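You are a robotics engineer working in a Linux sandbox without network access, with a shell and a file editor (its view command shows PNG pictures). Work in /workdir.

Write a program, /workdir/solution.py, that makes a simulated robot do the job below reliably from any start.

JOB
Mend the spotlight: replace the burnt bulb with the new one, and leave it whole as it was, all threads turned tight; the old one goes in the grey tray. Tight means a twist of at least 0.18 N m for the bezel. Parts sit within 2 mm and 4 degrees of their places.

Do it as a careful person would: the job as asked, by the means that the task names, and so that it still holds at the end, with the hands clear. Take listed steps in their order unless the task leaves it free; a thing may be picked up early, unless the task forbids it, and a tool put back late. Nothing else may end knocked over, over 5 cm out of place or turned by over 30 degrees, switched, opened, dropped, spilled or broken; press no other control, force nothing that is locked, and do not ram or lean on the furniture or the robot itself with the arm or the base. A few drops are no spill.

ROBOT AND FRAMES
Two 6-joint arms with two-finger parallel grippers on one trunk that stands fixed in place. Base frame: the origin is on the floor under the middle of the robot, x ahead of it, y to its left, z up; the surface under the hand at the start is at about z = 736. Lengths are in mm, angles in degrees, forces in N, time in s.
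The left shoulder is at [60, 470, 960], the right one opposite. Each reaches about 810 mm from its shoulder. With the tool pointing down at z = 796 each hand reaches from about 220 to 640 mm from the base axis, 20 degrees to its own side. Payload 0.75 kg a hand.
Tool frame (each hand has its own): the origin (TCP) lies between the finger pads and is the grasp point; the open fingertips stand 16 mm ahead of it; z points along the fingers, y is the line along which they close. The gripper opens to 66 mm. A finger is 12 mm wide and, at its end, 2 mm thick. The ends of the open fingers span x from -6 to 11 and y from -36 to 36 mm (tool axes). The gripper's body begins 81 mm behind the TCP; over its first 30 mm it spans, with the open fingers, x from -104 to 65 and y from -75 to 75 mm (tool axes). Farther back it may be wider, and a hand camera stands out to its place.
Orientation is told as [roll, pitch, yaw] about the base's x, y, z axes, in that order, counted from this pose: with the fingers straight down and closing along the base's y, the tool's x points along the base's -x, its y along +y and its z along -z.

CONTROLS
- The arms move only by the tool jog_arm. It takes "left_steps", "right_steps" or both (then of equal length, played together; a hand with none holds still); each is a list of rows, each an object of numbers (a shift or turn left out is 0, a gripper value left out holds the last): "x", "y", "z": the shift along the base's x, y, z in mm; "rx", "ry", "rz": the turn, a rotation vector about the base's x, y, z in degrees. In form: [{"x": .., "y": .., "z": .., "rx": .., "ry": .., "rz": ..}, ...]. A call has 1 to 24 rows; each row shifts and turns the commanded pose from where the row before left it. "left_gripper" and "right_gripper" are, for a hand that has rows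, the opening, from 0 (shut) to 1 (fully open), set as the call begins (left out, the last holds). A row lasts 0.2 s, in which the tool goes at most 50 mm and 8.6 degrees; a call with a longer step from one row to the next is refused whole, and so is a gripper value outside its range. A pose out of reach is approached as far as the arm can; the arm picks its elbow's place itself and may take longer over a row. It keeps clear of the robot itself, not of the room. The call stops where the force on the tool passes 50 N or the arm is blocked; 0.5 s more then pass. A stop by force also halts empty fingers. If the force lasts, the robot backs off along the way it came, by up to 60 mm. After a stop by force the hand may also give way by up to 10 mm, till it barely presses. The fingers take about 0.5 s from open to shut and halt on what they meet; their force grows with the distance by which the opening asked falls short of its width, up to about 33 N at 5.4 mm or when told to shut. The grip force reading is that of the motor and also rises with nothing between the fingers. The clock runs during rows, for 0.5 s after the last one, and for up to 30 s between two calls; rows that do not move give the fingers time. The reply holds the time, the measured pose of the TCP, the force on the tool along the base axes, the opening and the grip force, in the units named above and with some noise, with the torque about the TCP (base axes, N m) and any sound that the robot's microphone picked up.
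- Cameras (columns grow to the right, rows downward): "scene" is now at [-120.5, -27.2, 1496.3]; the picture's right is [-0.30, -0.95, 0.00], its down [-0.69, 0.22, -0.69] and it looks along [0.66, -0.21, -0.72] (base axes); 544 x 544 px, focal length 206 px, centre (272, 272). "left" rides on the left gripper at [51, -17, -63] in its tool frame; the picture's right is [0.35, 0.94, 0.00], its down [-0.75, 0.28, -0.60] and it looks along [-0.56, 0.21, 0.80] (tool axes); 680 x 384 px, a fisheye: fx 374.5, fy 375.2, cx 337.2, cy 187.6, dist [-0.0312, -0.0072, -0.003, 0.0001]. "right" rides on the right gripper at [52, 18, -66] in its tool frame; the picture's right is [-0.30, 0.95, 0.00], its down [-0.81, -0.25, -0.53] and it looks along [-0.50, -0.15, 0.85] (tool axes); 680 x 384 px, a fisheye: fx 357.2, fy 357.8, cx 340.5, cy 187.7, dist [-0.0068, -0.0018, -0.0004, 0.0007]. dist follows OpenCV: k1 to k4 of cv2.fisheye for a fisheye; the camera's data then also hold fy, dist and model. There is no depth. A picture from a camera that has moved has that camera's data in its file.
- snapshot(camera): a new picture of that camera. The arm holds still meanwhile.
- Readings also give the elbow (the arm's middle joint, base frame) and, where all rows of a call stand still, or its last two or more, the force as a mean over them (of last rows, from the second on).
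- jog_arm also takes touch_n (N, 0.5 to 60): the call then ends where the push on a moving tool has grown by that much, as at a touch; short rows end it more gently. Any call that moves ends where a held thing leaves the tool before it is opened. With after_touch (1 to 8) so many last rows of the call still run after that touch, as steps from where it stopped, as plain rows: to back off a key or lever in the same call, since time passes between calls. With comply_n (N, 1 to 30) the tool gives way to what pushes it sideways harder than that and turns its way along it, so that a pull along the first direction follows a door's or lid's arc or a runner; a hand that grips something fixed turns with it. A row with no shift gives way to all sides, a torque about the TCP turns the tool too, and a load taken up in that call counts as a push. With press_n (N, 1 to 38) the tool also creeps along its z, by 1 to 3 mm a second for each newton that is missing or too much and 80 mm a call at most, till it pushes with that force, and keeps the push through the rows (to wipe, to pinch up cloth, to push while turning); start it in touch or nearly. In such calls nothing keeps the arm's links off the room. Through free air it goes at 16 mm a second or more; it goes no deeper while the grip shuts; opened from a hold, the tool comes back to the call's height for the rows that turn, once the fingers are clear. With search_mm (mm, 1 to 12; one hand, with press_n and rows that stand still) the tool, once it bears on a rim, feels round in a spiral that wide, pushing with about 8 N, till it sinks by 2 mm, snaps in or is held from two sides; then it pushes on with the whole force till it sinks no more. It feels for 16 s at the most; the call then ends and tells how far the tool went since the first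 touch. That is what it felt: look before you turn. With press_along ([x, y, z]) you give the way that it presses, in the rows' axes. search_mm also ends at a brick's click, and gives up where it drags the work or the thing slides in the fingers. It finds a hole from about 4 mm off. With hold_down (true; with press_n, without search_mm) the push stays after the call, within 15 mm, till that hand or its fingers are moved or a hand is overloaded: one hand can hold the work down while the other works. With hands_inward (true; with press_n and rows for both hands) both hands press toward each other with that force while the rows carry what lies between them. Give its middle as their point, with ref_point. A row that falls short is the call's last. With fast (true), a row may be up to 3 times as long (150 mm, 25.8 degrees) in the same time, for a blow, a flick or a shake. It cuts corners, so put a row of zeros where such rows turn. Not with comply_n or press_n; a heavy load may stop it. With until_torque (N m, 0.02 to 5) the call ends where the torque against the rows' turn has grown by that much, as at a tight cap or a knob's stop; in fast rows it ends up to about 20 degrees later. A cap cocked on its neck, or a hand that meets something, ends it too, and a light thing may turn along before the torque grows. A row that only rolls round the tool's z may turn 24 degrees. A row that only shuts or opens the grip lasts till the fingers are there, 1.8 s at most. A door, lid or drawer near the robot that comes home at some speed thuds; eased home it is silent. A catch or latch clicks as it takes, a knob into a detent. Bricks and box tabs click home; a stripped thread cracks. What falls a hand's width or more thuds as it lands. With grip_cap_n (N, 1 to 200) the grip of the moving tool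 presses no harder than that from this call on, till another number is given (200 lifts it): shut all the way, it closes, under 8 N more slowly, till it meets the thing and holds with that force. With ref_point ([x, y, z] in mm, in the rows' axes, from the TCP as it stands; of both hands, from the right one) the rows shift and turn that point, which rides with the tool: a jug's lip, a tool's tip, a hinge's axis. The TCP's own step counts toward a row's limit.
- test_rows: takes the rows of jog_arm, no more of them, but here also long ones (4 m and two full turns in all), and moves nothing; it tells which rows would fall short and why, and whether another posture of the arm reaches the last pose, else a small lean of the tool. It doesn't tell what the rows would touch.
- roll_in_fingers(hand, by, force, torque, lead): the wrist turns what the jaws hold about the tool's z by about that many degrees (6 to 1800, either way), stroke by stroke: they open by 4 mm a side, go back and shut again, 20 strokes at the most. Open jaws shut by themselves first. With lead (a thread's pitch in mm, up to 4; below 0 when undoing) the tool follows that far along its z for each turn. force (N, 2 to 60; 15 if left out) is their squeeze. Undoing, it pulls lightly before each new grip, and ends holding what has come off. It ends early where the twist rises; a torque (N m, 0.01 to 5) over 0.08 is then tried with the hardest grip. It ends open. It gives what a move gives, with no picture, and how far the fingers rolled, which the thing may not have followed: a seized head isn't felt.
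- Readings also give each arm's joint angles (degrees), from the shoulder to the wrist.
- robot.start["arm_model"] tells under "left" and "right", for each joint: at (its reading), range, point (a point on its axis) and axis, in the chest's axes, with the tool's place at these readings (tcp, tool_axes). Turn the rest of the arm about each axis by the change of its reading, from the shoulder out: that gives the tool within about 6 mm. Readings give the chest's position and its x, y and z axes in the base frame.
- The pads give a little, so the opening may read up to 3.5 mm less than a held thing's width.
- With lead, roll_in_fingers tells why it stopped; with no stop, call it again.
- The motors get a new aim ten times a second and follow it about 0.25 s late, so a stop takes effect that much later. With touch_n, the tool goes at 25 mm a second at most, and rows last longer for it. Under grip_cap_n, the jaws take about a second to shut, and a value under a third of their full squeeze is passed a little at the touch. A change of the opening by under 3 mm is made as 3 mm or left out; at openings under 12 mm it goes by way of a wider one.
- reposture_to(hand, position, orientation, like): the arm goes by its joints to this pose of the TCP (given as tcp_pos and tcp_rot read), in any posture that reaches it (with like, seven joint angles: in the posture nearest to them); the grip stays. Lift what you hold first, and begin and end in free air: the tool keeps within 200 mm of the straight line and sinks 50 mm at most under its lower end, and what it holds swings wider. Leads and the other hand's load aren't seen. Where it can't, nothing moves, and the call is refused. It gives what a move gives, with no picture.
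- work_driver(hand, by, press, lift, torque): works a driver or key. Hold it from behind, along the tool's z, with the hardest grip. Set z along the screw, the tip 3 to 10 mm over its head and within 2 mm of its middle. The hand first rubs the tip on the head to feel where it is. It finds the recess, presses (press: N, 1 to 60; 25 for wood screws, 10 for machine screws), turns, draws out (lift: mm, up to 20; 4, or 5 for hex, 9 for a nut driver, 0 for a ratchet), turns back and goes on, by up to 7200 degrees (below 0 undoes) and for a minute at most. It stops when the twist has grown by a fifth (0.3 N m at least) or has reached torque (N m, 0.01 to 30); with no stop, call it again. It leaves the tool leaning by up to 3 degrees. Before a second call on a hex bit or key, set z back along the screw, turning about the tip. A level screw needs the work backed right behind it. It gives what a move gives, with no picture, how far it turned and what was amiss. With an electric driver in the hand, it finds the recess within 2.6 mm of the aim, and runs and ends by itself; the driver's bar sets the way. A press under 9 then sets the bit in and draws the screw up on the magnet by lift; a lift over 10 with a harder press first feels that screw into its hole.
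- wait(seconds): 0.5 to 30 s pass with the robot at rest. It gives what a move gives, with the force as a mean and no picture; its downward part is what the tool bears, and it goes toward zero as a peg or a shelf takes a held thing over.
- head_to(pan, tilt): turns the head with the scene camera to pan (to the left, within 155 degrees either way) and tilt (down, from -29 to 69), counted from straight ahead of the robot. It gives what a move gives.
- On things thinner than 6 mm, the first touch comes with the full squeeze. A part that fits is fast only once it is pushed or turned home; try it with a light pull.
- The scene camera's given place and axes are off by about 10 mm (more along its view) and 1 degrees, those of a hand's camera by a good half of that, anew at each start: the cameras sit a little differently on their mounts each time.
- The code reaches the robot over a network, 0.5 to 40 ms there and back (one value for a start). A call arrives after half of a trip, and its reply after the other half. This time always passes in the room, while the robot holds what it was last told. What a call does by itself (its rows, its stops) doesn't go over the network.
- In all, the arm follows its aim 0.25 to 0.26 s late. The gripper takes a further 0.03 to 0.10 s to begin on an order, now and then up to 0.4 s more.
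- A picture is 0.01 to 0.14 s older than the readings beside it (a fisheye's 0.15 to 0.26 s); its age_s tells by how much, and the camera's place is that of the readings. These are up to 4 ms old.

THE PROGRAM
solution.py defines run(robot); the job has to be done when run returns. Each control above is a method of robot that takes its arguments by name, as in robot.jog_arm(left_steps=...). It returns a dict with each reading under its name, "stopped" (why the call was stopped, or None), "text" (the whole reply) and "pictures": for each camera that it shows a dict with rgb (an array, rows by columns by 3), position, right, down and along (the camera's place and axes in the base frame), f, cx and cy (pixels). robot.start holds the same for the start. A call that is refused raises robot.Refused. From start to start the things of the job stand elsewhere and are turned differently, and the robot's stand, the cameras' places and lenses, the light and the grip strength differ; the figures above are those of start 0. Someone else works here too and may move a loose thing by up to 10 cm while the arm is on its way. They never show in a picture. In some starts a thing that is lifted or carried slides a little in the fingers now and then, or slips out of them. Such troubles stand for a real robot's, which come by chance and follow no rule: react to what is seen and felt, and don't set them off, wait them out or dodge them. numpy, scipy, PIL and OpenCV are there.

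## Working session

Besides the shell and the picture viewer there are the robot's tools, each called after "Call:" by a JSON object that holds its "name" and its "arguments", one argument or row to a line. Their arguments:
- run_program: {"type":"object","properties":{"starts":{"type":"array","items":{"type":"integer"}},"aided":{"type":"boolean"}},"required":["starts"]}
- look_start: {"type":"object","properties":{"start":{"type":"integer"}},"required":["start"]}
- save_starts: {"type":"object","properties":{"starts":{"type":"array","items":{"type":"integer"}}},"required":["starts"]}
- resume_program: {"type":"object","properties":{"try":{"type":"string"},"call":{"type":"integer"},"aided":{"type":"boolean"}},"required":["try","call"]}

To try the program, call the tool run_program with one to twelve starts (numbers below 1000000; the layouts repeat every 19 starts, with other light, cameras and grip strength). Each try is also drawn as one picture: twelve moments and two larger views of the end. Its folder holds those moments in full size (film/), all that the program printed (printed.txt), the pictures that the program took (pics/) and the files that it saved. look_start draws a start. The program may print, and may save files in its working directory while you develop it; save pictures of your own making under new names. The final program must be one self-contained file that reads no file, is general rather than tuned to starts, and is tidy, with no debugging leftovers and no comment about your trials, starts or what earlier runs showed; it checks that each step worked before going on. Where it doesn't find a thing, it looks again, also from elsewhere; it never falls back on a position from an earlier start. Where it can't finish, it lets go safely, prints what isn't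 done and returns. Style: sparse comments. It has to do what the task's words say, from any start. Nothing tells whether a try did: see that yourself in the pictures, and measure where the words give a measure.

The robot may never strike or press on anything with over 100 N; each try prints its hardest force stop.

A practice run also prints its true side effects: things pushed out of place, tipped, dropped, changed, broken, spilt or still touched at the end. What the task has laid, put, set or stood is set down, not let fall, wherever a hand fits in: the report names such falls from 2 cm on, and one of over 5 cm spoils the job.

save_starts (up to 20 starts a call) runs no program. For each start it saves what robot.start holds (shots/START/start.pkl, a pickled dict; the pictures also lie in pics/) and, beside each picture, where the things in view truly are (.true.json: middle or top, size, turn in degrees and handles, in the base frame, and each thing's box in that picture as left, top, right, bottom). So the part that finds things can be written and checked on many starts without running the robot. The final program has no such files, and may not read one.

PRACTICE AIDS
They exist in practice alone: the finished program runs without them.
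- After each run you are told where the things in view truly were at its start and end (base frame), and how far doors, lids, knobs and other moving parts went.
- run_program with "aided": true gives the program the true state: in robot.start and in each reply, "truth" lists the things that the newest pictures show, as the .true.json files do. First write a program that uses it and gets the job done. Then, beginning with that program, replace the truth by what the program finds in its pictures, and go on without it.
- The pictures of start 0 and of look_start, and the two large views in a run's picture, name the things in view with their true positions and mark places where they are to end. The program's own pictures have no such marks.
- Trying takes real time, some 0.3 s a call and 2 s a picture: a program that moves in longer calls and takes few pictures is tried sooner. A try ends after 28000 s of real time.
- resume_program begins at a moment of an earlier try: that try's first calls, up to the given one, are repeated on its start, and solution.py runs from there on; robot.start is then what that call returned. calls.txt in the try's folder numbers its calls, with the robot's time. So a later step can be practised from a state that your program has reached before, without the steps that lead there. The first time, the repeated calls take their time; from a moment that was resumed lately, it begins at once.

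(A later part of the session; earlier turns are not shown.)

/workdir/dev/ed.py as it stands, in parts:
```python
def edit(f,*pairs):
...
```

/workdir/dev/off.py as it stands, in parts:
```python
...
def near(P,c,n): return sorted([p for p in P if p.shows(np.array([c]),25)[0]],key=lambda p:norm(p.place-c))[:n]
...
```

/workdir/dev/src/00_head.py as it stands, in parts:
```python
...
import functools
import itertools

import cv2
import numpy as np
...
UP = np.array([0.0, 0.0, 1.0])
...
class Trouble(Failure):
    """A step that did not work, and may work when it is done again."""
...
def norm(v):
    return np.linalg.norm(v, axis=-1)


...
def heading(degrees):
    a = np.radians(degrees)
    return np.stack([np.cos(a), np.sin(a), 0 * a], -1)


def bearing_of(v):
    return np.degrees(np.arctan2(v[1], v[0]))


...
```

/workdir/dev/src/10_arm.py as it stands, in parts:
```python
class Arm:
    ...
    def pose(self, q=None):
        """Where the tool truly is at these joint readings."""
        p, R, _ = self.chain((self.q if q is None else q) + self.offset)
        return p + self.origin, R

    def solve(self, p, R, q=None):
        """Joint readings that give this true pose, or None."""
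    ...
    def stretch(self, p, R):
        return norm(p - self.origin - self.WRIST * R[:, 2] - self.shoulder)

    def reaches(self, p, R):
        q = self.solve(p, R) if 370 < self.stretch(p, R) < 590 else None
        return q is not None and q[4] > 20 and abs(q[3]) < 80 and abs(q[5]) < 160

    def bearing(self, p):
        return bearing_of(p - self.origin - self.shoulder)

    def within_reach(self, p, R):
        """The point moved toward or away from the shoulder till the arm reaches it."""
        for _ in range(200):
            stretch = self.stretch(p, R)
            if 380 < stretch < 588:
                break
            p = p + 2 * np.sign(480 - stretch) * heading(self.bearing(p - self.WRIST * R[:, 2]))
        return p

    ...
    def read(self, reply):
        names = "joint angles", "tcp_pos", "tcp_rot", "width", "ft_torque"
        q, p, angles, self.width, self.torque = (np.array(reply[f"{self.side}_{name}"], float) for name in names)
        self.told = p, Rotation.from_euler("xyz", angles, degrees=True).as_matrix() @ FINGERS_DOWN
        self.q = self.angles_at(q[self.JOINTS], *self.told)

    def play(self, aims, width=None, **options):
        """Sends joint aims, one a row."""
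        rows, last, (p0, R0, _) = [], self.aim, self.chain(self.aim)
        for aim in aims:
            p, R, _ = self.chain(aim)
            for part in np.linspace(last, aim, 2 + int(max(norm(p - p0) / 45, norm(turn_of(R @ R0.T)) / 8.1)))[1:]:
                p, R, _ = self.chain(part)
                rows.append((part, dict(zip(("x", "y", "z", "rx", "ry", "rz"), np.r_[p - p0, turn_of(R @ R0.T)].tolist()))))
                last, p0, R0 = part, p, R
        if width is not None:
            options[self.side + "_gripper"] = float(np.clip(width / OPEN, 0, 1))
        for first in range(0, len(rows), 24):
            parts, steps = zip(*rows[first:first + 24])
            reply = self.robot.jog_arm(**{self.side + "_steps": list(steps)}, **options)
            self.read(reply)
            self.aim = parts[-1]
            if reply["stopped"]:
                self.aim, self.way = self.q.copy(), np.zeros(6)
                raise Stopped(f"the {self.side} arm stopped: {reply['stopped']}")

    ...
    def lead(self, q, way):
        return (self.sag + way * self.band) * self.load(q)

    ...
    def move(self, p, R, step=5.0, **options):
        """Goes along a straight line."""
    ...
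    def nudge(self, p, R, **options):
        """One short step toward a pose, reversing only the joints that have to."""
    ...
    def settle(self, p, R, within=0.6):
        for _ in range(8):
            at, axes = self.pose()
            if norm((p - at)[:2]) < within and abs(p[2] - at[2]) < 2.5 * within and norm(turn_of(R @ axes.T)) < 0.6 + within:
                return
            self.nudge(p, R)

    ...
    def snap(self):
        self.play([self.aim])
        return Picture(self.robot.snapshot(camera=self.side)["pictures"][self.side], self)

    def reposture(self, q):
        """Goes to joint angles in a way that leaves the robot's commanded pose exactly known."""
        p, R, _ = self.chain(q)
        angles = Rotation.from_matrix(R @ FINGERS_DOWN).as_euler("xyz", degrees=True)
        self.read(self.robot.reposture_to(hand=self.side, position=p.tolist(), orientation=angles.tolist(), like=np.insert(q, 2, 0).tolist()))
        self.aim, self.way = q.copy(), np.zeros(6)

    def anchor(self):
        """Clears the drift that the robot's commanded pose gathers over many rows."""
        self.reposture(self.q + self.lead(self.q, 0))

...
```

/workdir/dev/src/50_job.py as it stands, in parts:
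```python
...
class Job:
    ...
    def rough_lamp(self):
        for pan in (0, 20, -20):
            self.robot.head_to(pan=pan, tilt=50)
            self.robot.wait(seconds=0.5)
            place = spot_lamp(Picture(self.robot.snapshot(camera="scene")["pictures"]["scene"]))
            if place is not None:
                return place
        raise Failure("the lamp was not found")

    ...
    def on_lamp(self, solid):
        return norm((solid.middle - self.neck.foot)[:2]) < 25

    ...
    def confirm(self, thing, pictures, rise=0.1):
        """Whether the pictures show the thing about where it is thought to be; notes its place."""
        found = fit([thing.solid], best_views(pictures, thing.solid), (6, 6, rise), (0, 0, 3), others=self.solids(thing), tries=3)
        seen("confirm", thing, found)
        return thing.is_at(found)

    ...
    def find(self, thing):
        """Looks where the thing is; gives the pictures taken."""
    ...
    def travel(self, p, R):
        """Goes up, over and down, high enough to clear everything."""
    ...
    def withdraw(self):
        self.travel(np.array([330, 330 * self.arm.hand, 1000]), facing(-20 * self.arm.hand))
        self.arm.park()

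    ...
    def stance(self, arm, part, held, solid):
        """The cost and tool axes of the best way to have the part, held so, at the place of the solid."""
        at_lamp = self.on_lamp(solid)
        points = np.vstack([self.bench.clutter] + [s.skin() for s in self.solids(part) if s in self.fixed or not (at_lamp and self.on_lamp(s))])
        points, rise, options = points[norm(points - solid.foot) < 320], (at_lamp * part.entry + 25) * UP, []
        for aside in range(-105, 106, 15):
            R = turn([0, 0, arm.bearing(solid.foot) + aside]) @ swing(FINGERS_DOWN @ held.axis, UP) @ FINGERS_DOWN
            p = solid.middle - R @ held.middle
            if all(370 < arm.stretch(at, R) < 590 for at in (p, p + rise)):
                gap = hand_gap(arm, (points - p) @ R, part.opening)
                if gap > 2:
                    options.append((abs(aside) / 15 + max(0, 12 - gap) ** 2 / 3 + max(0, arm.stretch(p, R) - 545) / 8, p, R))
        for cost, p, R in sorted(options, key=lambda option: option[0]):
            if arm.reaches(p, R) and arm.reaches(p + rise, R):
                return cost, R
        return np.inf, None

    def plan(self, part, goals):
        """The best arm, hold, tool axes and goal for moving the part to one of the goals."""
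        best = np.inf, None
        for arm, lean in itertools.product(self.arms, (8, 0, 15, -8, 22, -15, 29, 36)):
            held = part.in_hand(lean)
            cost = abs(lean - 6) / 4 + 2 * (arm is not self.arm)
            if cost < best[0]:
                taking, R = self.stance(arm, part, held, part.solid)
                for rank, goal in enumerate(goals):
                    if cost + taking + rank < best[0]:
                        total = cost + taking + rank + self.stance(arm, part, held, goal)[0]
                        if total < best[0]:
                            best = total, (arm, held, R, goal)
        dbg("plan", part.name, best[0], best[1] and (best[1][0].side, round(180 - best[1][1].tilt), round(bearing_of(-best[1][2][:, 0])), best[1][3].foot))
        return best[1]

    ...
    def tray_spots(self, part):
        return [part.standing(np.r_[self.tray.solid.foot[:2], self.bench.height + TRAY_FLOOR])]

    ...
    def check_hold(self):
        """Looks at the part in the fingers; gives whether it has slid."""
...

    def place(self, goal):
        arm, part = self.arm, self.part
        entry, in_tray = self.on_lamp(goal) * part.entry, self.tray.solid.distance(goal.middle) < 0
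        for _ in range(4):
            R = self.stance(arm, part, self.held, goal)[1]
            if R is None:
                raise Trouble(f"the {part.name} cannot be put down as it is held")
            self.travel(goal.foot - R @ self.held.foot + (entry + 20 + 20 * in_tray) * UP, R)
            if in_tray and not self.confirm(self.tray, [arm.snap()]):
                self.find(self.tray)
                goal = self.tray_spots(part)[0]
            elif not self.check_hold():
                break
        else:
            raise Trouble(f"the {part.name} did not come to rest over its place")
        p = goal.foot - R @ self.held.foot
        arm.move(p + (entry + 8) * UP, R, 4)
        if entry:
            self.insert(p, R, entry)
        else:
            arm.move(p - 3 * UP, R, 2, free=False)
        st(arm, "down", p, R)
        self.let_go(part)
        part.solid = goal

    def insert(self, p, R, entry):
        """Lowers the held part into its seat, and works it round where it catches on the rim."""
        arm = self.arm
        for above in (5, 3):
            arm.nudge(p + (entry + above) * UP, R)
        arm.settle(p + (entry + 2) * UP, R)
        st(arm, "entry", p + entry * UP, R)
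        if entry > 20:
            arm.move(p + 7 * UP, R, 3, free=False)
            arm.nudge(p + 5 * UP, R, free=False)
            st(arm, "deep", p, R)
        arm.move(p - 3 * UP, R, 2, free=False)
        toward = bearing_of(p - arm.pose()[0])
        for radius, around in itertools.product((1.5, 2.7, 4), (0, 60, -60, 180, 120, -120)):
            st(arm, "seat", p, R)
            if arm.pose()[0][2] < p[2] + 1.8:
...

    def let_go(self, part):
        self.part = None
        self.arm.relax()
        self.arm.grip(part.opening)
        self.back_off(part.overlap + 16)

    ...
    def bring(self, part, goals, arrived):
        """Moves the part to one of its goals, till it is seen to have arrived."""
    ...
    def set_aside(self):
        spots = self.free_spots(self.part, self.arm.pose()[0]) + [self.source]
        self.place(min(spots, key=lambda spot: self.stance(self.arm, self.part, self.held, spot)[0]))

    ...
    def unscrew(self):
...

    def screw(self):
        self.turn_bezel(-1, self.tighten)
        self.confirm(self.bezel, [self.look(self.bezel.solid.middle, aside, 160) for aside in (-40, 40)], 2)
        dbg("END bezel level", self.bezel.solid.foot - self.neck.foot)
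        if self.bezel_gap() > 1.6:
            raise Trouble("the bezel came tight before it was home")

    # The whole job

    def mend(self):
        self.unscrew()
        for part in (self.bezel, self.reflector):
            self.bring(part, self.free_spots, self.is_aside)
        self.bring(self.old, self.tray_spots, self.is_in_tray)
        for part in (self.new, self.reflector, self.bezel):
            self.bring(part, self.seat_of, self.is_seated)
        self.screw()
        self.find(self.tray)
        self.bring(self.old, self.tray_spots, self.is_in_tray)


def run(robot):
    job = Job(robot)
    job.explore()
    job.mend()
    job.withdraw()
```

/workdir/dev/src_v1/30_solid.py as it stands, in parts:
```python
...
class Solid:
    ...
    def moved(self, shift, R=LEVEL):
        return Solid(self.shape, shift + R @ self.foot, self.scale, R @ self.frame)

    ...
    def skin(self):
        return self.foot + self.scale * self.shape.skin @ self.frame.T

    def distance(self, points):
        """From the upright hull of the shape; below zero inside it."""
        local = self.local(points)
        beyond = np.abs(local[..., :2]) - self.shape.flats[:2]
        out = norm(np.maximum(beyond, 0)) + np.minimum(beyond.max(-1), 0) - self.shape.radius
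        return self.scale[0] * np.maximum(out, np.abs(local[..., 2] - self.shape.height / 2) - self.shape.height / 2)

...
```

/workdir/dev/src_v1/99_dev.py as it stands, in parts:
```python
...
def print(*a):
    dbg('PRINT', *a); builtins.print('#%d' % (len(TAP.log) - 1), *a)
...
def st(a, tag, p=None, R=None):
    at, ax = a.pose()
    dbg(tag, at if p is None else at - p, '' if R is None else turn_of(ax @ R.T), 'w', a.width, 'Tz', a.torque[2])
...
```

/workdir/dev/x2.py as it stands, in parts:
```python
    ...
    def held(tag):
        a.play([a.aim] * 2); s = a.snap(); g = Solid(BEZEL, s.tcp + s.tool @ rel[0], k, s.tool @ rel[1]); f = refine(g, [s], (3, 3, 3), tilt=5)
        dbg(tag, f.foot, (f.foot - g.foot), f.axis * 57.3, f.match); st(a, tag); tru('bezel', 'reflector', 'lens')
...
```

View /workdir/dev/m.png

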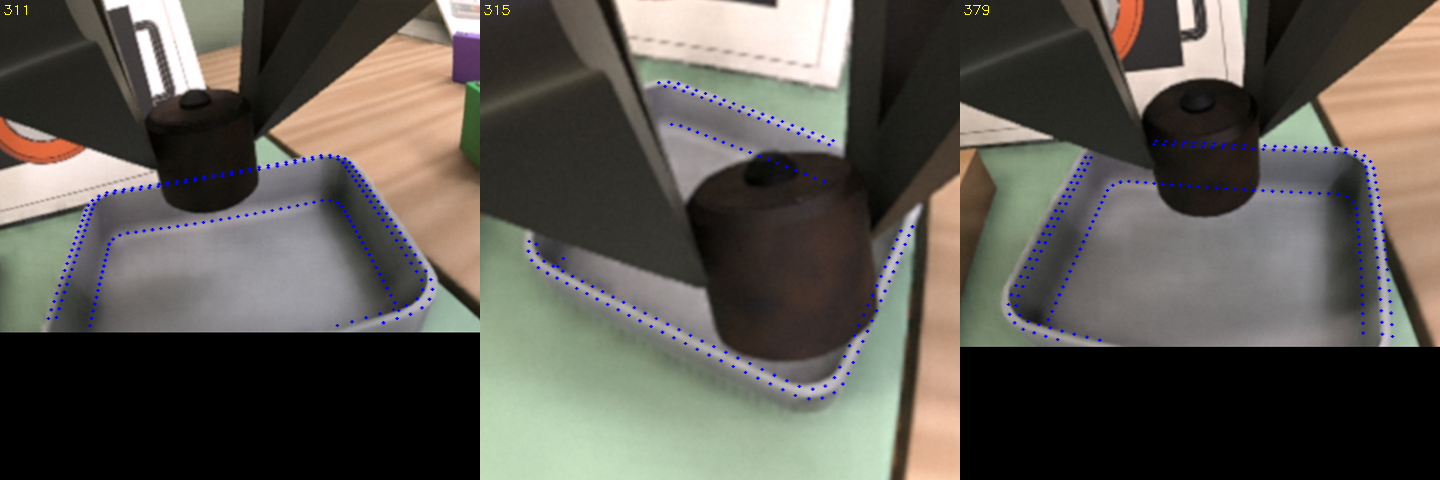

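```bash
cd /workdir/dev && rm -rf src_v2 && cp -r src src_v2 && python3 - <<'E'
from ed import edit
edit('10_arm.py',
('    def reaches(self, p, R):','    def bearing(self, p):'),
'''    def overreach(self, p, R):
        """Above zero where a pose is too far from the shoulder, below zero where it is too near."""
        hand = p - self.origin - self.shoulder - np.outer([0, self.WRIST], R[:, 2])
        return max(self.stretch(p, R) - 589, 0) + min(norm(hand[:, :2]).min() - 240, 0)

    def reaches(self, p, R):
        q = None if self.overreach(p, R) else self.solve(p, R)
        return q is not None and q[4] > 20 and abs(q[3]) < 80 and abs(q[5]) < 160

''',
('            stretch = self.stretch(p, R)\n','        return p\n'),
'''            beyond = self.overreach(p, R)
            if not beyond:
                break
            p = p - 2 * np.sign(beyond) * heading(self.bearing(p - self.WRIST * R[:, 2]))
''',
'''    def play(self, aims''','''    def order(self, control, **arguments):
        try:
            reply = control(**arguments)
        except self.robot.Refused as refusal:
            raise Trouble(f"the {self.side} arm refused a move: {refusal}") from refusal
        self.read(reply)
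        return reply

    def play(self, aims''',
'''            reply = self.robot.jog_arm(**{self.side + "_steps": list(steps)}, **options)
            self.read(reply)
''','''            reply = self.order(self.robot.jog_arm, **{self.side + "_steps": list(steps)}, **options)
''',
'''self.read(self.robot.reposture_to(hand=self.side, position=p.tolist(), orientation=angles.tolist(), like=np.insert(q, 2, 0).tolist()))''',
'''self.order(self.robot.reposture_to, hand=self.side, position=p.tolist(), orientation=angles.tolist(), like=np.insert(q, 2, 0).tolist())''',
'''        self.reposture(self.q + self.lead(self.q, 0))''','''        with suppress(Trouble):
            self.reposture(self.q + self.lead(self.q, 0))''')
edit('00_head.py','import itertools\n','import itertools\nfrom contextlib import suppress\n')
edit('50_job.py',
'''            if all(370 < arm.stretch(at, R) < 590 for at in (p, p + rise)):''','''            if not any(arm.overreach(at, R) for at in (p, p + rise)):''',
'''max(0, arm.stretch(p, R) - 545) / 8, p, R))''','''max(0, abs(arm.stretch(p, R) - 435) - 110) / 8, p, R))''',
'(8, 0, 15, -8, 22, -15, 29, 36)','(8, 0, 15, -8, 22, -15, 29, -22, 36)',
('    def place(self, goal):','    def let_go'),
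'''    def place(self, goal):
        arm, part = self.arm, self.part
        entry = self.on_lamp(goal) * part.entry
        in_tray = in_doubt = self.tray.solid.distance(goal.middle) < 0
        for _ in range(5):
            R = self.stance(arm, part, self.held, goal)[1]
            if R is None:
                raise Trouble(f"the {part.name} cannot be put down as it is held")
            self.travel(goal.foot - R @ self.held.foot + (entry + 20 + 20 * in_tray) * UP, R)
            if in_doubt and not self.confirm(self.tray, [arm.snap()]):
                self.find(self.tray)
                in_doubt, goal = norm((self.tray.solid.foot - goal.foot)[:2]) > 8, self.tray_spots(part)[0]
            elif not self.check_hold():
                break
        else:
            raise Trouble(f"the {part.name} did not come to rest over its place")
        home = lambda: goal.foot - R @ self.held.foot
        arm.move(home() + (entry + 8) * UP, R, 4)
        if entry:
            self.insert(home, R, entry)
        else:
            arm.move(home() - 3 * UP, R, 2, free=False)
        st(arm, "down", home(), R)
        self.let_go(part)
        part.solid = goal

    def insert(self, home, R, entry):
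        """Lowers the held part into its seat, and works it round where it catches on the rim."""
        arm = self.arm
        caught = lambda: arm.pose()[0][2] > home()[2] + 1.8
        for above in (5, 3):
            arm.nudge(home() + (entry + above) * UP, R)
        arm.settle(home() + (entry + 2) * UP, R)
        st(arm, "entry", home() + entry * UP, R)
        if entry > 20:
            arm.move(home() + 7 * UP, R, 3, free=False)
            arm.nudge(home() + 5 * UP, R, free=False)
            st(arm, "deep", home(), R)
        arm.move(home() - 3 * UP, R, 2, free=False)
        if caught():
            self.check_hold()
        toward = bearing_of(home() - arm.pose()[0])
        for radius, around in itertools.product((1.5, 2.7, 4), (0, 60, -60, 180, 120, -120)):
            st(arm, "seat", home(), R)
            if not caught():
                break
            arm.move(np.r_[home()[:2], arm.pose()[0][2] - 3.5] + radius * heading(toward + around), R, free=False)

''',
('    # The whole job',None),
'''    # The whole job

    def open_lamp(self):
        self.unscrew()
        for part in (self.bezel, self.reflector):
            self.bring(part, self.free_spots, self.is_aside)

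    def scrap_bulb(self):
        self.bring(self.old, self.tray_spots, self.is_in_tray)

    def fit_bulb(self):
        self.bring(self.new, self.seat_of, self.is_seated)

    def close_lamp(self):
        for tries_left in (2, 1, 0):
            for part in (self.reflector, self.bezel):
                self.bring(part, self.seat_of, self.is_seated)
            try:
                return self.screw()
            except Trouble as trouble:
                if not tries_left:
                    raise
                print(f"Opening the lamp again: {trouble}")
            self.open_lamp()
            self.fit_bulb()

    def check_scrap(self):
        self.find(self.tray)
        self.scrap_bulb()

    def finish(self):
        """Sets down what is still held and takes the hand away."""
        with suppress(Failure):
            if self.part:
                self.set_aside()
        with suppress(Failure):
            if self.part:
                self.lower_held()
        with suppress(Failure):
            if self.bench:
                self.withdraw()

    def lower_held(self):
        p, R = self.arm.pose()
        with suppress(Stopped):
            self.arm.move(p - (self.held.moved(p, R).skin()[:, 2].min() - self.bench.height) * UP, R, 3, free=False, touch_n=15)
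        self.let_go(self.part)


def run(robot):
    job = Job(robot)
    steps = [("finding the things", job.explore), ("opening the lamp", job.open_lamp), ("putting the burnt bulb in the tray", job.scrap_bulb),
             ("fitting the new bulb", job.fit_bulb), ("closing the lamp tight", job.close_lamp), ("checking the tray", job.check_scrap)]
    try:
        while steps:
            steps[0][1]()
            steps.pop(0)
        print("The spotlight is mended.")
    except Failure as failure:
        print(f"Giving up: {failure}. Not done: {', '.join(name for name, _ in steps)}.")
    job.finish()
''')
E
./mk.sh; grep -n "slipped\|leaves\|left the" /workdir/runs/019_start{0,13}/dbg.txt | head
```

```text
/workdir/runs/019_start0/dbg.txt:34:  [157 jog_arm] ['stopped in row 17 (left hand): the held thing left the tool; the commanded pose is now the measured one']
/workdir/runs/019_start0/dbg.txt:50:<run_path>.Stopped: the left arm stopped: stopped in row 17 (left hand): the held thing left the tool; the commanded pose is now the measured one
/workdir/runs/019_start13/dbg.txt:132:  [421 jog_arm] ['stopped in row 5 (right hand): the held thing left the tool; the commanded pose is now the measured one']
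/workdir/runs/019_start13/dbg.txt:154:<run_path>.Stopped: the right arm stopped: stopped in row 5 (right hand): the held thing left the tool; the commanded pose is now the measured one
```

Call:
{"name": "run_program", "arguments": {
  "starts": [2,3,4,5,6,7,8,9,10,11,12,14],
  "aided": true
}}

```text
start 2: the program ran to its end; ended at 1035 s after 602 calls; force stops 0; side effects: none; picture: runs/026_start2/film.png
truly, at the start (base frame, mm): new bulb middle [372.0, 289.0, 749.0], turned -130.0 degrees; reflector middle [482.0, 199.0, 813.0], turned -75.0 degrees; lens middle [482.0, 199.0, 832.0], turned -75.0 degrees; bezel middle [482.0, 199.0, 811.0], turned 108.0 degrees; grey tray top [436.0, 34.0, 740.0], turned -99.0 degrees; scrap tray middle [436.0, 34.0, 748.0], turned -99.0 degrees; terminal block middle [408.0, -111.0, 753.0], turned -50.0 degrees; terminal block middle [478.0, -116.0, 753.0], turned -117.0 degrees; lamp body middle [482.0, 199.0, 766.0], turned -75.0 degrees; terminal block middle [435.0, -176.0, 753.0], turned -75.0 degrees; terminal block middle [538.0, -146.0, 753.0], turned -55.0 degrees; terminal block middle [424.0, -225.0, 753.0], turned -69.0 degrees; red plug middle [332.0, 430.0, 743.0], turned -75.0 degrees; white plug middle [368.0, 451.0, 743.0], turned -75.0 degrees; black plug middle [292.0, 425.0, 743.0], turned -75.0 degrees; yellow plug middle [405.0, 468.0, 743.0], turned -75.0 degrees
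truly, at the end (base frame, mm): reflector middle [482.0, 199.0, 813.0], turned -78.0 degrees; lens middle [483.0, 200.0, 832.0], turned -78.0 degrees; bezel middle [482.0, 199.0, 810.0], turned 11.0 degrees; burnt bulb middle [436.0, 32.0, 753.0], turned -92.0 degrees; grey tray top [436.0, 34.0, 740.0], turned -99.0 degrees; black plug middle [292.0, 425.0, 743.0], turned -75.0 degrees; red plug middle [332.0, 430.0, 743.0], turned -75.0 degrees; white plug middle [368.0, 451.0, 743.0], turned -75.0 degrees; yellow plug middle [405.0, 468.0, 743.0], turned -75.0 degrees; terminal block middle [427.0, -279.0, 753.0], turned -129.0 degrees; blue plug middle [446.0, 467.0, 743.0], turned -75.0 degrees; terminal block middle [424.0, -225.0, 753.0], turned -69.0 degrees; lamp body middle [482.0, 199.0, 766.0], turned -76.0 degrees; terminal block middle [435.0, -176.0, 753.0], turned -75.0 degrees; terminal base middle [534.0, -459.0, 786.0], turned -75.0 degrees; terminal block middle [515.0, -224.0, 753.0], turned -67.0 degrees
#414 Trying again: the bezel is not where it was
#598 The spotlight is mended.
cpu 48 real 1037 ['#590 END bezel level [-0.8  0.6  0.2]']

start 3: the program ran to its end; ended at 1219 s after 694 calls; force stops 0; side effects: none; picture: runs/026_start3/film.png
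truly, at the start (base frame, mm): new bulb middle [410.0, 137.0, 758.0], turned 175.0 degrees; reflector middle [472.0, -68.0, 818.0], turned -83.0 degrees; bezel middle [472.0, -68.0, 815.0], turned -83.0 degrees; grey tray top [432.0, -193.0, 749.0], turned -94.0 degrees; red plug middle [355.0, 181.0, 753.0], turned -83.0 degrees; black plug middle [314.0, 181.0, 753.0], turned -83.0 degrees; white plug middle [393.0, 197.0, 753.0], turned -83.0 degrees; yellow plug middle [432.0, 209.0, 753.0], turned -83.0 degrees; blue plug middle [473.0, 202.0, 753.0], turned -83.0 degrees; lamp body middle [472.0, -68.0, 773.0], turned -83.0 degrees; scrap tray middle [432.0, -193.0, 757.0], turned -94.0 degrees; lamp leaflet middle [657.0, -26.0, 873.0], turned -82.0 degrees; terminal block middle [465.0, -335.0, 762.0], turned -117.0 degrees; terminal block middle [403.0, -403.0, 762.0], turned -59.0 degrees; terminal block middle [348.0, -433.0, 762.0], turned -110.0 degrees; terminal block middle [473.0, -416.0, 762.0], turned -65.0 degrees
truly, at the end (base frame, mm): new bulb middle [472.0, -68.0, 798.0], turned 108.0 degrees; reflector middle [472.0, -68.0, 818.0], turned -82.0 degrees; lens middle [473.0, -68.0, 836.0], turned -87.0 degrees; bezel middle [472.0, -68.0, 815.0], turned -35.0 degrees; burnt bulb middle [434.0, -190.0, 762.0], turned -90.0 degrees; grey tray top [432.0, -193.0, 749.0], turned -94.0 degrees; terminal block middle [348.0, -433.0, 762.0], turned -110.0 degrees; terminal block middle [403.0, -403.0, 762.0], turned -59.0 degrees; terminal block middle [380.0, -480.0, 762.0], turned -83.0 degrees; terminal block middle [465.0, -335.0, 762.0], turned -117.0 degrees; terminal block middle [473.0, -416.0, 762.0], turned -65.0 degrees; terminal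 block middle [478.0, -472.0, 762.0], turned -88.0 degrees; terminal block middle [359.0, -567.0, 762.0], turned -55.0 degrees; black plug middle [314.0, 181.0, 753.0], turned -83.0 degrees; white plug middle [393.0, 197.0, 753.0], turned -83.0 degrees; red plug middle [355.0, 181.0, 753.0], turned -83.0 degrees
#691 The spotlight is mended.
cpu 50 real 1272 ['#683 END bezel level [-0.6 -0.  -0.2]']

start 4: the program ran to its end; ended at 932 s after 555 calls; force stops 0; side effects: none; picture: runs/026_start4/film.png
truly, at the start (base frame, mm): new bulb middle [318.0, -128.0, 757.0], turned -94.0 degrees; reflector middle [460.0, -106.0, 816.0], turned -101.0 degrees; lens middle [460.0, -106.0, 834.0], turned -101.0 degrees; bezel middle [460.0, -106.0, 815.0], turned 127.0 degrees; grey tray top [339.0, -221.0, 748.0], turned -107.0 degrees; black plug middle [385.0, 179.0, 752.0], turned -101.0 degrees; red plug middle [424.0, 167.0, 752.0], turned -101.0 degrees; white plug middle [465.0, 171.0, 752.0], turned -101.0 degrees; lamp body middle [460.0, -106.0, 772.0], turned -101.0 degrees; yellow plug middle [506.0, 171.0, 752.0], turned -101.0 degrees; scrap tray middle [339.0, -221.0, 757.0], turned -107.0 degrees; terminal block middle [282.0, -375.0, 764.0], turned -102.0 degrees; blue plug middle [543.0, 151.0, 752.0], turned -101.0 degrees; terminal block middle [315.0, -430.0, 764.0], turned -73.0 degrees; terminal block middle [388.0, -442.0, 764.0], turned -88.0 degrees; terminal block middle [232.0, -401.0, 764.0], turned -138.0 degrees
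truly, at the end (base frame, mm): new bulb middle [460.0, -105.0, 796.0], turned -60.0 degrees; reflector middle [460.0, -105.0, 816.0], turned -102.0 degrees; lens middle [460.0, -105.0, 834.0], turned -101.0 degrees; bezel middle [460.0, -105.0, 814.0], turned 12.0 degrees; burnt bulb middle [340.0, -219.0, 761.0], turned -117.0 degrees; grey tray top [339.0, -221.0, 748.0], turned -107.0 degrees; terminal block middle [282.0, -375.0, 764.0], turned -102.0 degrees; terminal block middle [315.0, -430.0, 764.0], turned -73.0 degrees; terminal block middle [232.0, -401.0, 764.0], turned -138.0 degrees; terminal block middle [388.0, -442.0, 764.0], turned -88.0 degrees; terminal block middle [212.0, -467.0, 764.0], turned -70.0 degrees; terminal block middle [300.0, -508.0, 764.0], turned -79.0 degrees; scrap tray middle [339.0, -221.0, 757.0], turned -107.0 degrees; terminal block middle [430.0, -487.0, 764.0], turned -104.0 degrees; terminal block middle [220.0, -538.0, 764.0], turned -116.0 degrees; terminal block middle [328.0, -553.0, 764.0], turned -100.0 degrees
#552 The spotlight is mended.
cpu 45 real 998 ['#543 END bezel level [-0.9 -0.3  0.1]']

start 5: the program ran to its end; ended at 1198 s after 688 calls; force stops 0; side effects: none; picture: runs/026_start5/film.png
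truly, at the start (base frame, mm): new bulb middle [443.0, -165.0, 747.0], turned 81.0 degrees; bezel middle [478.0, -83.0, 801.0], turned -98.0 degrees; grey tray top [363.0, -167.0, 740.0], turned -94.0 degrees; black plug middle [391.0, 199.0, 743.0], turned -98.0 degrees; red plug middle [430.0, 188.0, 743.0], turned -98.0 degrees; lamp body middle [478.0, -83.0, 762.0], turned -98.0 degrees; white plug middle [471.0, 194.0, 743.0], turned -98.0 degrees; yellow plug middle [512.0, 195.0, 743.0], turned -98.0 degrees; blue plug middle [550.0, 178.0, 743.0], turned -98.0 degrees; scrap tray middle [363.0, -167.0, 748.0], turned -94.0 degrees; terminal block middle [307.0, -356.0, 754.0], turned -110.0 degrees; lamp leaflet middle [656.0, -84.0, 860.0], turned -95.0 degrees; terminal block middle [393.0, -362.0, 754.0], turned -86.0 degrees; terminal block middle [251.0, -382.0, 754.0], turned -91.0 degrees; terminal block middle [266.0, -437.0, 754.0], turned -72.0 degrees; terminal block middle [383.0, -428.0, 754.0], turned -95.0 degrees
truly, at the end (base frame, mm): new bulb middle [478.0, -83.0, 785.0], turned 119.0 degrees; reflector middle [478.0, -83.0, 803.0], turned -104.0 degrees; lens middle [477.0, -83.0, 820.0], turned -104.0 degrees; bezel middle [478.0, -83.0, 801.0], turned -78.0 degrees; burnt bulb middle [366.0, -165.0, 751.0], turned -97.0 degrees; grey tray top [364.0, -166.0, 740.0], turned -94.0 degrees; terminal block middle [307.0, -356.0, 754.0], turned -110.0 degrees; terminal block middle [251.0, -382.0, 754.0], turned -91.0 degrees; terminal block middle [266.0, -437.0, 754.0], turned -72.0 degrees; terminal block middle [393.0, -362.0, 754.0], turned -86.0 degrees; terminal block middle [383.0, -428.0, 754.0], turned -95.0 degrees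; terminal block middle [360.0, -467.0, 754.0], turned -98.0 degrees; terminal block middle [225.0, -486.0, 754.0], turned -111.0 degrees; terminal block middle [358.0, -528.0, 754.0], turned -110.0 degrees; terminal block middle [439.0, -475.0, 754.0], turned -147.0 degrees; terminal block middle [484.0, -465.0, 754.0], turned -142.0 degrees
#355 Trying again: the new bulb is not where it was
#685 The spotlight is mended.
cpu 50 real 1285 ['#676 END bezel level [-0.9  0.1 -0.1]']

start 6: the program ran to its end; ended at 1183 s after 656 calls; force stops 0; side effects: none; picture: runs/026_start6/film.png
truly, at the start (base frame, mm): new bulb middle [394.0, 144.0, 754.0], turned -43.0 degrees; reflector middle [447.0, 14.0, 816.0], turned -79.0 degrees; lens middle [447.0, 14.0, 835.0], turned -79.0 degrees; bezel middle [447.0, 14.0, 815.0], turned 150.0 degrees; grey tray top [415.0, -114.0, 745.0], turned -92.0 degrees; scrap tray middle [415.0, -114.0, 754.0], turned -92.0 degrees; terminal block middle [366.0, -311.0, 759.0], turned -79.0 degrees; lamp body middle [447.0, 14.0, 770.0], turned -79.0 degrees; red plug middle [313.0, 254.0, 749.0], turned -79.0 degrees; black plug middle [273.0, 252.0, 749.0], turned -79.0 degrees; terminal block middle [360.0, -355.0, 759.0], turned -73.0 degrees; white plug middle [350.0, 274.0, 749.0], turned -79.0 degrees; yellow plug middle [388.0, 288.0, 749.0], turned -79.0 degrees; terminal block middle [504.0, -289.0, 759.0], turned -48.0 degrees; blue plug middle [429.0, 284.0, 749.0], turned -79.0 degrees; terminal block middle [384.0, -403.0, 759.0], turned -79.0 degrees
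truly, at the end (base frame, mm): reflector middle [447.0, 13.0, 816.0], turned -82.0 degrees; lens middle [447.0, 13.0, 835.0], turned -86.0 degrees; bezel middle [447.0, 14.0, 813.0], turned -108.0 degrees; burnt bulb middle [416.0, -112.0, 758.0], turned -86.0 degrees; grey tray top [415.0, -114.0, 745.0], turned -92.0 degrees; terminal block middle [360.0, -355.0, 759.0], turned -73.0 degrees; terminal block middle [384.0, -403.0, 759.0], turned -79.0 degrees; terminal block middle [366.0, -311.0, 759.0], turned -79.0 degrees; terminal block middle [391.0, -469.0, 759.0], turned -76.0 degrees; white plug middle [350.0, 274.0, 749.0], turned -79.0 degrees; red plug middle [313.0, 254.0, 749.0], turned -79.0 degrees; black plug middle [273.0, 252.0, 749.0], turned -79.0 degrees; yellow plug middle [388.0, 288.0, 749.0], turned -79.0 degrees; terminal block middle [444.0, -390.0, 759.0], turned -88.0 degrees; blue plug middle [429.0, 284.0, 749.0], turned -79.0 degrees; terminal block middle [459.0, -459.0, 759.0], turned -37.0 degrees
#652 The spotlight is mended.
cpu 52 real 1256 ['#644 END bezel level [ 0.8 -0.4 -0.4]']

start 7: the program ran to its end; ended at 1148 s after 663 calls; force stops 0; side effects: none; picture: runs/026_start7/film.png
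truly, at the start (base frame, mm): new bulb middle [381.0, 63.0, 752.0], turned 32.0 degrees; reflector middle [487.0, 110.0, 814.0], turned -77.0 degrees; lens middle [487.0, 110.0, 834.0], turned -77.0 degrees; bezel middle [487.0, 110.0, 812.0], turned -77.0 degrees; grey tray top [476.0, -32.0, 744.0], turned -85.0 degrees; terminal block middle [404.0, -186.0, 757.0], turned -121.0 degrees; scrap tray middle [476.0, -32.0, 752.0], turned -85.0 degrees; red plug middle [344.0, 345.0, 747.0], turned -77.0 degrees; black plug middle [304.0, 341.0, 747.0], turned -77.0 degrees; white plug middle [381.0, 366.0, 747.0], turned -77.0 degrees; terminal block middle [486.0, -163.0, 757.0], turned -97.0 degrees; yellow plug middle [418.0, 382.0, 747.0], turned -77.0 degrees; lamp body middle [487.0, 110.0, 768.0], turned -77.0 degrees; blue plug middle [460.0, 379.0, 747.0], turned -77.0 degrees; terminal block middle [443.0, -260.0, 757.0], turned -59.0 degrees; terminal block middle [522.0, -241.0, 757.0], turned -102.0 degrees
truly, at the end (base frame, mm): reflector middle [486.0, 111.0, 814.0], turned -75.0 degrees; lens middle [486.0, 111.0, 834.0], turned -73.0 degrees; bezel middle [487.0, 110.0, 812.0], turned -10.0 degrees; burnt bulb middle [476.0, -31.0, 757.0], turned -58.0 degrees; grey tray top [476.0, -32.0, 744.0], turned -85.0 degrees; terminal block middle [391.0, -374.0, 757.0], turned -41.0 degrees; black plug middle [304.0, 341.0, 747.0], turned -77.0 degrees; red plug middle [344.0, 345.0, 747.0], turned -77.0 degrees; white plug middle [381.0, 366.0, 747.0], turned -77.0 degrees; yellow plug middle [418.0, 382.0, 747.0], turned -77.0 degrees; terminal block middle [459.0, -311.0, 757.0], turned -25.0 degrees; blue plug middle [460.0, 379.0, 747.0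], turned -77.0 degrees; terminal block middle [443.0, -260.0, 757.0], turned -59.0 degrees; terminal block middle [404.0, -186.0, 757.0], turned -121.0 degrees; terminal block middle [534.0, -293.0, 757.0], turned -74.0 degrees; terminal block middle [522.0, -241.0, 757.0], turned -102.0 degrees
#659 The spotlight is mended.
cpu 49 real 1260 ['#651 END bezel level [-0.2  0.9 -0.3]']

start 8: the program ran to its end; ended at 1208 s after 698 calls; force stops 0; side effects: none; picture: runs/026_start8/film.png
truly, at the start (base frame, mm): new bulb middle [539.0, 157.0, 750.0], turned -142.0 degrees; reflector middle [471.0, 45.0, 809.0], turned -91.0 degrees; lens middle [471.0, 45.0, 828.0], turned -91.0 degrees; bezel middle [471.0, 45.0, 809.0], turned -66.0 degrees; grey tray top [381.0, -10.0, 742.0], turned -92.0 degrees; red plug middle [391.0, 307.0, 745.0], turned -91.0 degrees; white plug middle [431.0, 319.0, 745.0], turned -91.0 degrees; yellow plug middle [471.0, 325.0, 745.0], turned -91.0 degrees; black plug middle [351.0, 313.0, 745.0], turned -91.0 degrees; blue plug middle [511.0, 312.0, 745.0], turned -91.0 degrees; lamp body middle [471.0, 45.0, 765.0], turned -91.0 degrees; terminal block middle [355.0, -220.0, 755.0], turned -120.0 degrees; scrap tray middle [381.0, -10.0, 751.0], turned -92.0 degrees; terminal block middle [464.0, -232.0, 755.0], turned -133.0 degrees; terminal block middle [339.0, -312.0, 755.0], turned -103.0 degrees; terminal block middle [458.0, -285.0, 755.0], turned -76.0 degrees
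truly, at the end (base frame, mm): reflector middle [471.0, 45.0, 809.0], turned -92.0 degrees; lens middle [471.0, 46.0, 828.0], turned -93.0 degrees; bezel middle [472.0, 44.0, 807.0], turned -152.0 degrees; burnt bulb middle [382.0, -13.0, 754.0], turned -72.0 degrees; grey tray top [382.0, -12.0, 742.0], turned -92.0 degrees; terminal block middle [269.0, -340.0, 755.0], turned -100.0 degrees; terminal block middle [338.0, -409.0, 755.0], turned -61.0 degrees; terminal block middle [339.0, -312.0, 755.0], turned -103.0 degrees; black plug middle [351.0, 313.0, 745.0], turned -91.0 degrees; terminal block middle [414.0, -373.0, 755.0], turned -79.0 degrees; terminal block middle [410.0, -415.0, 755.0], turned -81.0 degrees; red plug middle [391.0, 307.0, 745.0], turned -91.0 degrees; terminal block middle [456.0, -331.0, 755.0], turned -94.0 degrees; white plug middle [431.0, 319.0, 745.0], turned -91.0 degrees; terminal block middle [355.0, -220.0, 755.0], turned -120.0 degrees; terminal block middle [458.0, -285.0, 755.0], turned -76.0 degrees
#694 The spotlight is mended.
cpu 52 real 1256 ['#686 END bezel level [-0.9  0.8  0.3]']

start 9: the program ran to its end; ended at 992 s after 589 calls; force stops 0; side effects: none; picture: runs/026_start9/film.png
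truly, at the start (base frame, mm): new bulb middle [568.0, 10.0, 754.0], turned -129.0 degrees; reflector middle [470.0, -120.0, 810.0], turned -99.0 degrees; lens middle [470.0, -120.0, 828.0], turned -99.0 degrees; bezel middle [470.0, -120.0, 808.0], turned -99.0 degrees; grey tray top [351.0, -234.0, 747.0], turned -97.0 degrees; black plug middle [386.0, 163.0, 750.0], turned -99.0 degrees; red plug middle [425.0, 151.0, 750.0], turned -99.0 degrees; lamp body middle [470.0, -120.0, 769.0], turned -99.0 degrees; white plug middle [466.0, 157.0, 750.0], turned -99.0 degrees; yellow plug middle [507.0, 158.0, 750.0], turned -99.0 degrees; blue plug middle [545.0, 139.0, 750.0], turned -99.0 degrees; scrap tray middle [351.0, -234.0, 756.0], turned -97.0 degrees; lamp leaflet middle [684.0, -137.0, 868.0], turned -98.0 degrees; terminal block middle [307.0, -393.0, 760.0], turned -51.0 degrees; terminal block middle [376.0, -386.0, 760.0], turned -47.0 degrees; terminal block middle [234.0, -432.0, 760.0], turned -131.0 degrees
truly, at the end (base frame, mm): new bulb middle [470.0, -120.0, 792.0], turned -163.0 degrees; reflector middle [470.0, -120.0, 810.0], turned -101.0 degrees; lens middle [470.0, -120.0, 828.0], turned -101.0 degrees; bezel middle [470.0, -120.0, 808.0], turned -25.0 degrees; burnt bulb middle [351.0, -238.0, 759.0], turned -102.0 degrees; grey tray top [351.0, -234.0, 747.0], turned -97.0 degrees; terminal block middle [307.0, -393.0, 760.0], turned -51.0 degrees; terminal block middle [376.0, -386.0, 760.0], turned -47.0 degrees; terminal block middle [324.0, -449.0, 760.0], turned -101.0 degrees; terminal block middle [234.0, -432.0, 760.0], turned -131.0 degrees; terminal block middle [342.0, -499.0, 760.0], turned -99.0 degrees; terminal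 block middle [213.0, -485.0, 760.0], turned -130.0 degrees; scrap tray middle [351.0, -234.0, 756.0], turned -97.0 degrees; terminal block middle [296.0, -544.0, 760.0], turned -91.0 degrees; terminal block middle [228.0, -554.0, 760.0], turned -95.0 degrees; terminal block middle [452.0, -511.0, 760.0], turned -49.0 degrees
#586 The spotlight is mended.
cpu 46 real 1064 ['#577 END bezel level [-0.2 -0.  -0.1]']

start 10: the program ran to its end; ended at 1324 s after 723 calls; force stops 0; side effects: none; picture: runs/026_start10/film.png
truly, at the start (base frame, mm): new bulb middle [447.0, 103.0, 751.0], turned -137.0 degrees; reflector middle [517.0, 84.0, 806.0], turned -89.0 degrees; lens middle [517.0, 84.0, 824.0], turned -89.0 degrees; bezel middle [517.0, 84.0, 804.0], turned -89.0 degrees; grey tray top [418.0, -22.0, 744.0], turned -108.0 degrees; scrap tray middle [418.0, -22.0, 752.0], turned -108.0 degrees; terminal block middle [418.0, -187.0, 758.0], turned -75.0 degrees; terminal block middle [358.0, -255.0, 758.0], turned -101.0 degrees; terminal block middle [486.0, -210.0, 758.0], turned -85.0 degrees; lamp body middle [517.0, 84.0, 766.0], turned -89.0 degrees; terminal block middle [502.0, -263.0, 758.0], turned -61.0 degrees; terminal block middle [448.0, -304.0, 758.0], turned -95.0 degrees; terminal block middle [390.0, -344.0, 758.0], turned -71.0 degrees; terminal block middle [540.0, -290.0, 758.0], turned -56.0 degrees; black plug middle [385.0, 348.0, 747.0], turned -89.0 degrees; red plug middle [425.0, 343.0, 747.0], turned -89.0 degrees
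truly, at the end (base frame, mm): reflector middle [517.0, 83.0, 806.0], turned -91.0 degrees; lens middle [517.0, 83.0, 824.0], turned -91.0 degrees; bezel middle [517.0, 84.0, 804.0], turned -136.0 degrees; burnt bulb middle [418.0, -19.0, 755.0], turned -117.0 degrees; grey tray top [418.0, -22.0, 744.0], turned -108.0 degrees; terminal block middle [385.0, -404.0, 758.0], turned -76.0 degrees; terminal block middle [390.0, -344.0, 758.0], turned -71.0 degrees; black plug middle [385.0, 348.0, 747.0], turned -89.0 degrees; terminal block middle [358.0, -255.0, 758.0], turned -101.0 degrees; red plug middle [425.0, 343.0, 747.0], turned -89.0 degrees; terminal block middle [448.0, -304.0, 758.0], turned -95.0 degrees; white plug middle [465.0, 356.0, 747.0], turned -89.0 degrees; terminal block middle [510.0, -396.0, 758.0], turned -115.0 degrees; terminal base middle [414.0, -568.0, 790.0], turned -89.0 degrees; yellow plug middle [505.0, 364.0, 747.0], turned -89.0 degrees; terminal block middle [418.0, -187.0, 758.0], turned -75.0 degrees
#719 The spotlight is mended.
cpu 60 real 1412 ['#711 END bezel level [-0.3  1.  -0.6]']

start 11: the program ran to its end; ended at 1174 s after 679 calls; force stops 0; side effects: none; picture: runs/026_start11/film.png
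truly, at the start (base frame, mm): new bulb middle [488.0, 61.0, 758.0], turned 27.0 degrees; bezel middle [499.0, -94.0, 812.0], turned 101.0 degrees; grey tray top [406.0, -217.0, 750.0], turned -117.0 degrees; scrap tray middle [406.0, -217.0, 758.0], turned -117.0 degrees; terminal block middle [336.0, -337.0, 765.0], turned -59.0 degrees; terminal block middle [455.0, -379.0, 765.0], turned -94.0 degrees; lamp body middle [499.0, -94.0, 772.0], turned -96.0 degrees; terminal block middle [397.0, -407.0, 765.0], turned -116.0 degrees; terminal block middle [288.0, -416.0, 765.0], turned -118.0 degrees; black plug middle [402.0, 184.0, 753.0], turned -96.0 degrees; red plug middle [441.0, 175.0, 753.0], turned -96.0 degrees; terminal block middle [516.0, -450.0, 765.0], turned -100.0 degrees; terminal block middle [410.0, -485.0, 765.0], turned -84.0 degrees; white plug middle [482.0, 183.0, 753.0], turned -96.0 degrees; terminal block middle [318.0, -492.0, 765.0], turned -127.0 degrees; yellow plug middle [523.0, 185.0, 753.0], turned -96.0 degrees
truly, at the end (base frame, mm): new bulb middle [499.0, -94.0, 795.0], turned -1.0 degrees; reflector middle [499.0, -94.0, 813.0], turned -103.0 degrees; lens middle [498.0, -95.0, 831.0], turned -104.0 degrees; bezel middle [499.0, -94.0, 811.0], turned -27.0 degrees; burnt bulb middle [409.0, -214.0, 762.0], turned -107.0 degrees; grey tray top [406.0, -217.0, 750.0], turned -117.0 degrees; terminal block middle [288.0, -416.0, 765.0], turned -118.0 degrees; terminal block middle [336.0, -337.0, 765.0], turned -59.0 degrees; terminal block middle [397.0, -407.0, 765.0], turned -116.0 degrees; terminal block middle [318.0, -492.0, 765.0], turned -127.0 degrees; terminal block middle [255.0, -522.0, 765.0], turned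 -98.0 degrees; terminal block middle [410.0, -485.0, 765.0], turned -84.0 degrees; terminal block middle [455.0, -379.0, 765.0], turned -94.0 degrees; scrap tray middle [406.0, -217.0, 758.0], turned -117.0 degrees; terminal block middle [409.0, -558.0, 765.0], turned -89.0 degrees; terminal block middle [516.0, -450.0, 765.0], turned -100.0 degrees
#676 The spotlight is mended.
cpu 49 real 1223 ['#667 END bezel level [ 0.2 -0.3 -0.2]']

start 12: the program ran to its end; ended at 1149 s after 675 calls; force stops 0; side effects: none; picture: runs/026_start12/film.png
truly, at the start (base frame, mm): reflector middle [474.0, -40.0, 802.0], turned -90.0 degrees; lens middle [474.0, -40.0, 820.0], turned -90.0 degrees; bezel middle [474.0, -41.0, 800.0], turned -90.0 degrees; grey tray top [380.0, -152.0, 736.0], turned -95.0 degrees; scrap tray middle [380.0, -152.0, 745.0], turned -95.0 degrees; terminal block middle [313.0, -319.0, 749.0], turned -124.0 degrees; terminal block middle [435.0, -322.0, 749.0], turned -78.0 degrees; black plug middle [346.0, 225.0, 739.0], turned -90.0 degrees; red plug middle [386.0, 220.0, 739.0], turned -90.0 degrees; terminal block middle [445.0, -391.0, 749.0], turned -97.0 degrees; lamp body middle [474.0, -41.0, 759.0], turned -90.0 degrees; terminal block middle [377.0, -421.0, 749.0], turned -87.0 degrees; white plug middle [426.0, 232.0, 739.0], turned -90.0 degrees; terminal block middle [298.0, -439.0, 749.0], turned -89.0 degrees; yellow plug middle [466.0, 239.0, 739.0], turned -90.0 degrees; terminal block middle [352.0, -485.0, 749.0], turned -100.0 degrees
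truly, at the end (base frame, mm): reflector middle [473.0, -40.0, 802.0], turned -91.0 degrees; lens middle [473.0, -41.0, 820.0], turned -91.0 degrees; bezel middle [474.0, -40.0, 800.0], turned -77.0 degrees; burnt bulb middle [378.0, -153.0, 748.0], turned -108.0 degrees; grey tray top [380.0, -152.0, 736.0], turned -95.0 degrees; terminal block middle [298.0, -439.0, 749.0], turned -89.0 degrees; terminal block middle [313.0, -319.0, 749.0], turned -124.0 degrees; terminal block middle [377.0, -421.0, 749.0], turned -87.0 degrees; terminal block middle [277.0, -487.0, 749.0], turned -55.0 degrees; terminal block middle [352.0, -485.0, 749.0], turned -100.0 degrees; terminal block middle [445.0, -391.0, 749.0], turned -97.0 degrees; terminal block middle [435.0, -322.0, 749.0], turned -78.0 degrees; terminal block middle [399.0, -525.0, 749.0], turned -46.0 degrees; black plug middle [346.0, 225.0, 739.0], turned -90.0 degrees; red plug middle [386.0, 220.0, 739.0], turned -90.0 degrees; white plug middle [426.0, 232.0, 739.0], turned -90.0 degrees
#672 The spotlight is mended.
cpu 50 real 1213 ['#664 END bezel level [-0.7 -0.8 -0.1]']

start 14: the program ran to its end; ended at 1021 s after 578 calls; force stops 0; side effects: none; picture: runs/026_start14/film.png
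truly, at the start (base frame, mm): new bulb middle [486.0, 194.0, 746.0], turned 11.0 degrees; reflector middle [446.0, 73.0, 809.0], turned -92.0 degrees; lens middle [446.0, 73.0, 829.0], turned -92.0 degrees; bezel middle [446.0, 73.0, 807.0], turned -92.0 degrees; grey tray top [345.0, 186.0, 736.0], turned 177.0 degrees; terminal block middle [308.0, -183.0, 749.0], turned -110.0 degrees; lamp body middle [446.0, 73.0, 762.0], turned -92.0 degrees; terminal block middle [395.0, -206.0, 749.0], turned -74.0 degrees; white plug middle [409.0, 348.0, 740.0], turned -92.0 degrees; red plug middle [368.0, 337.0, 740.0], turned -92.0 degrees; terminal block middle [304.0, -239.0, 749.0], turned -59.0 degrees; yellow plug middle [449.0, 353.0, 740.0], turned -92.0 degrees; black plug middle [328.0, 343.0, 740.0], turned -92.0 degrees; blue plug middle [488.0, 340.0, 740.0], turned -92.0 degrees; terminal block middle [395.0, -273.0, 749.0], turned -62.0 degrees; scrap tray middle [345.0, 186.0, 745.0], turned 177.0 degrees
truly, at the end (base frame, mm): reflector middle [445.0, 73.0, 809.0], turned -93.0 degrees; lens middle [446.0, 73.0, 829.0], turned -93.0 degrees; bezel middle [446.0, 73.0, 807.0], turned 5.0 degrees; burnt bulb middle [351.0, 183.0, 750.0], turned -93.0 degrees; grey tray top [345.0, 186.0, 736.0], turned 177.0 degrees; terminal block middle [261.0, -363.0, 749.0], turned -118.0 degrees; terminal block middle [291.0, -320.0, 749.0], turned -92.0 degrees; terminal block middle [356.0, -325.0, 749.0], turned -82.0 degrees; black plug middle [328.0, 343.0, 740.0], turned -92.0 degrees; terminal block middle [386.0, -387.0, 749.0], turned -71.0 degrees; red plug middle [368.0, 337.0, 740.0], turned -92.0 degrees; white plug middle [409.0, 348.0, 740.0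], turned -92.0 degrees; terminal block middle [304.0, -239.0, 749.0], turned -59.0 degrees; terminal block middle [395.0, -273.0, 749.0], turned -62.0 degrees; terminal block middle [454.0, -420.0, 749.0], turned -97.0 degrees; yellow plug middle [449.0, 353.0, 740.0], turned -92.0 degrees
#575 The spotlight is mended.
cpu 46 real 1129 ['#566 END bezel level [-0.4 -0.2 -0.6]']
```

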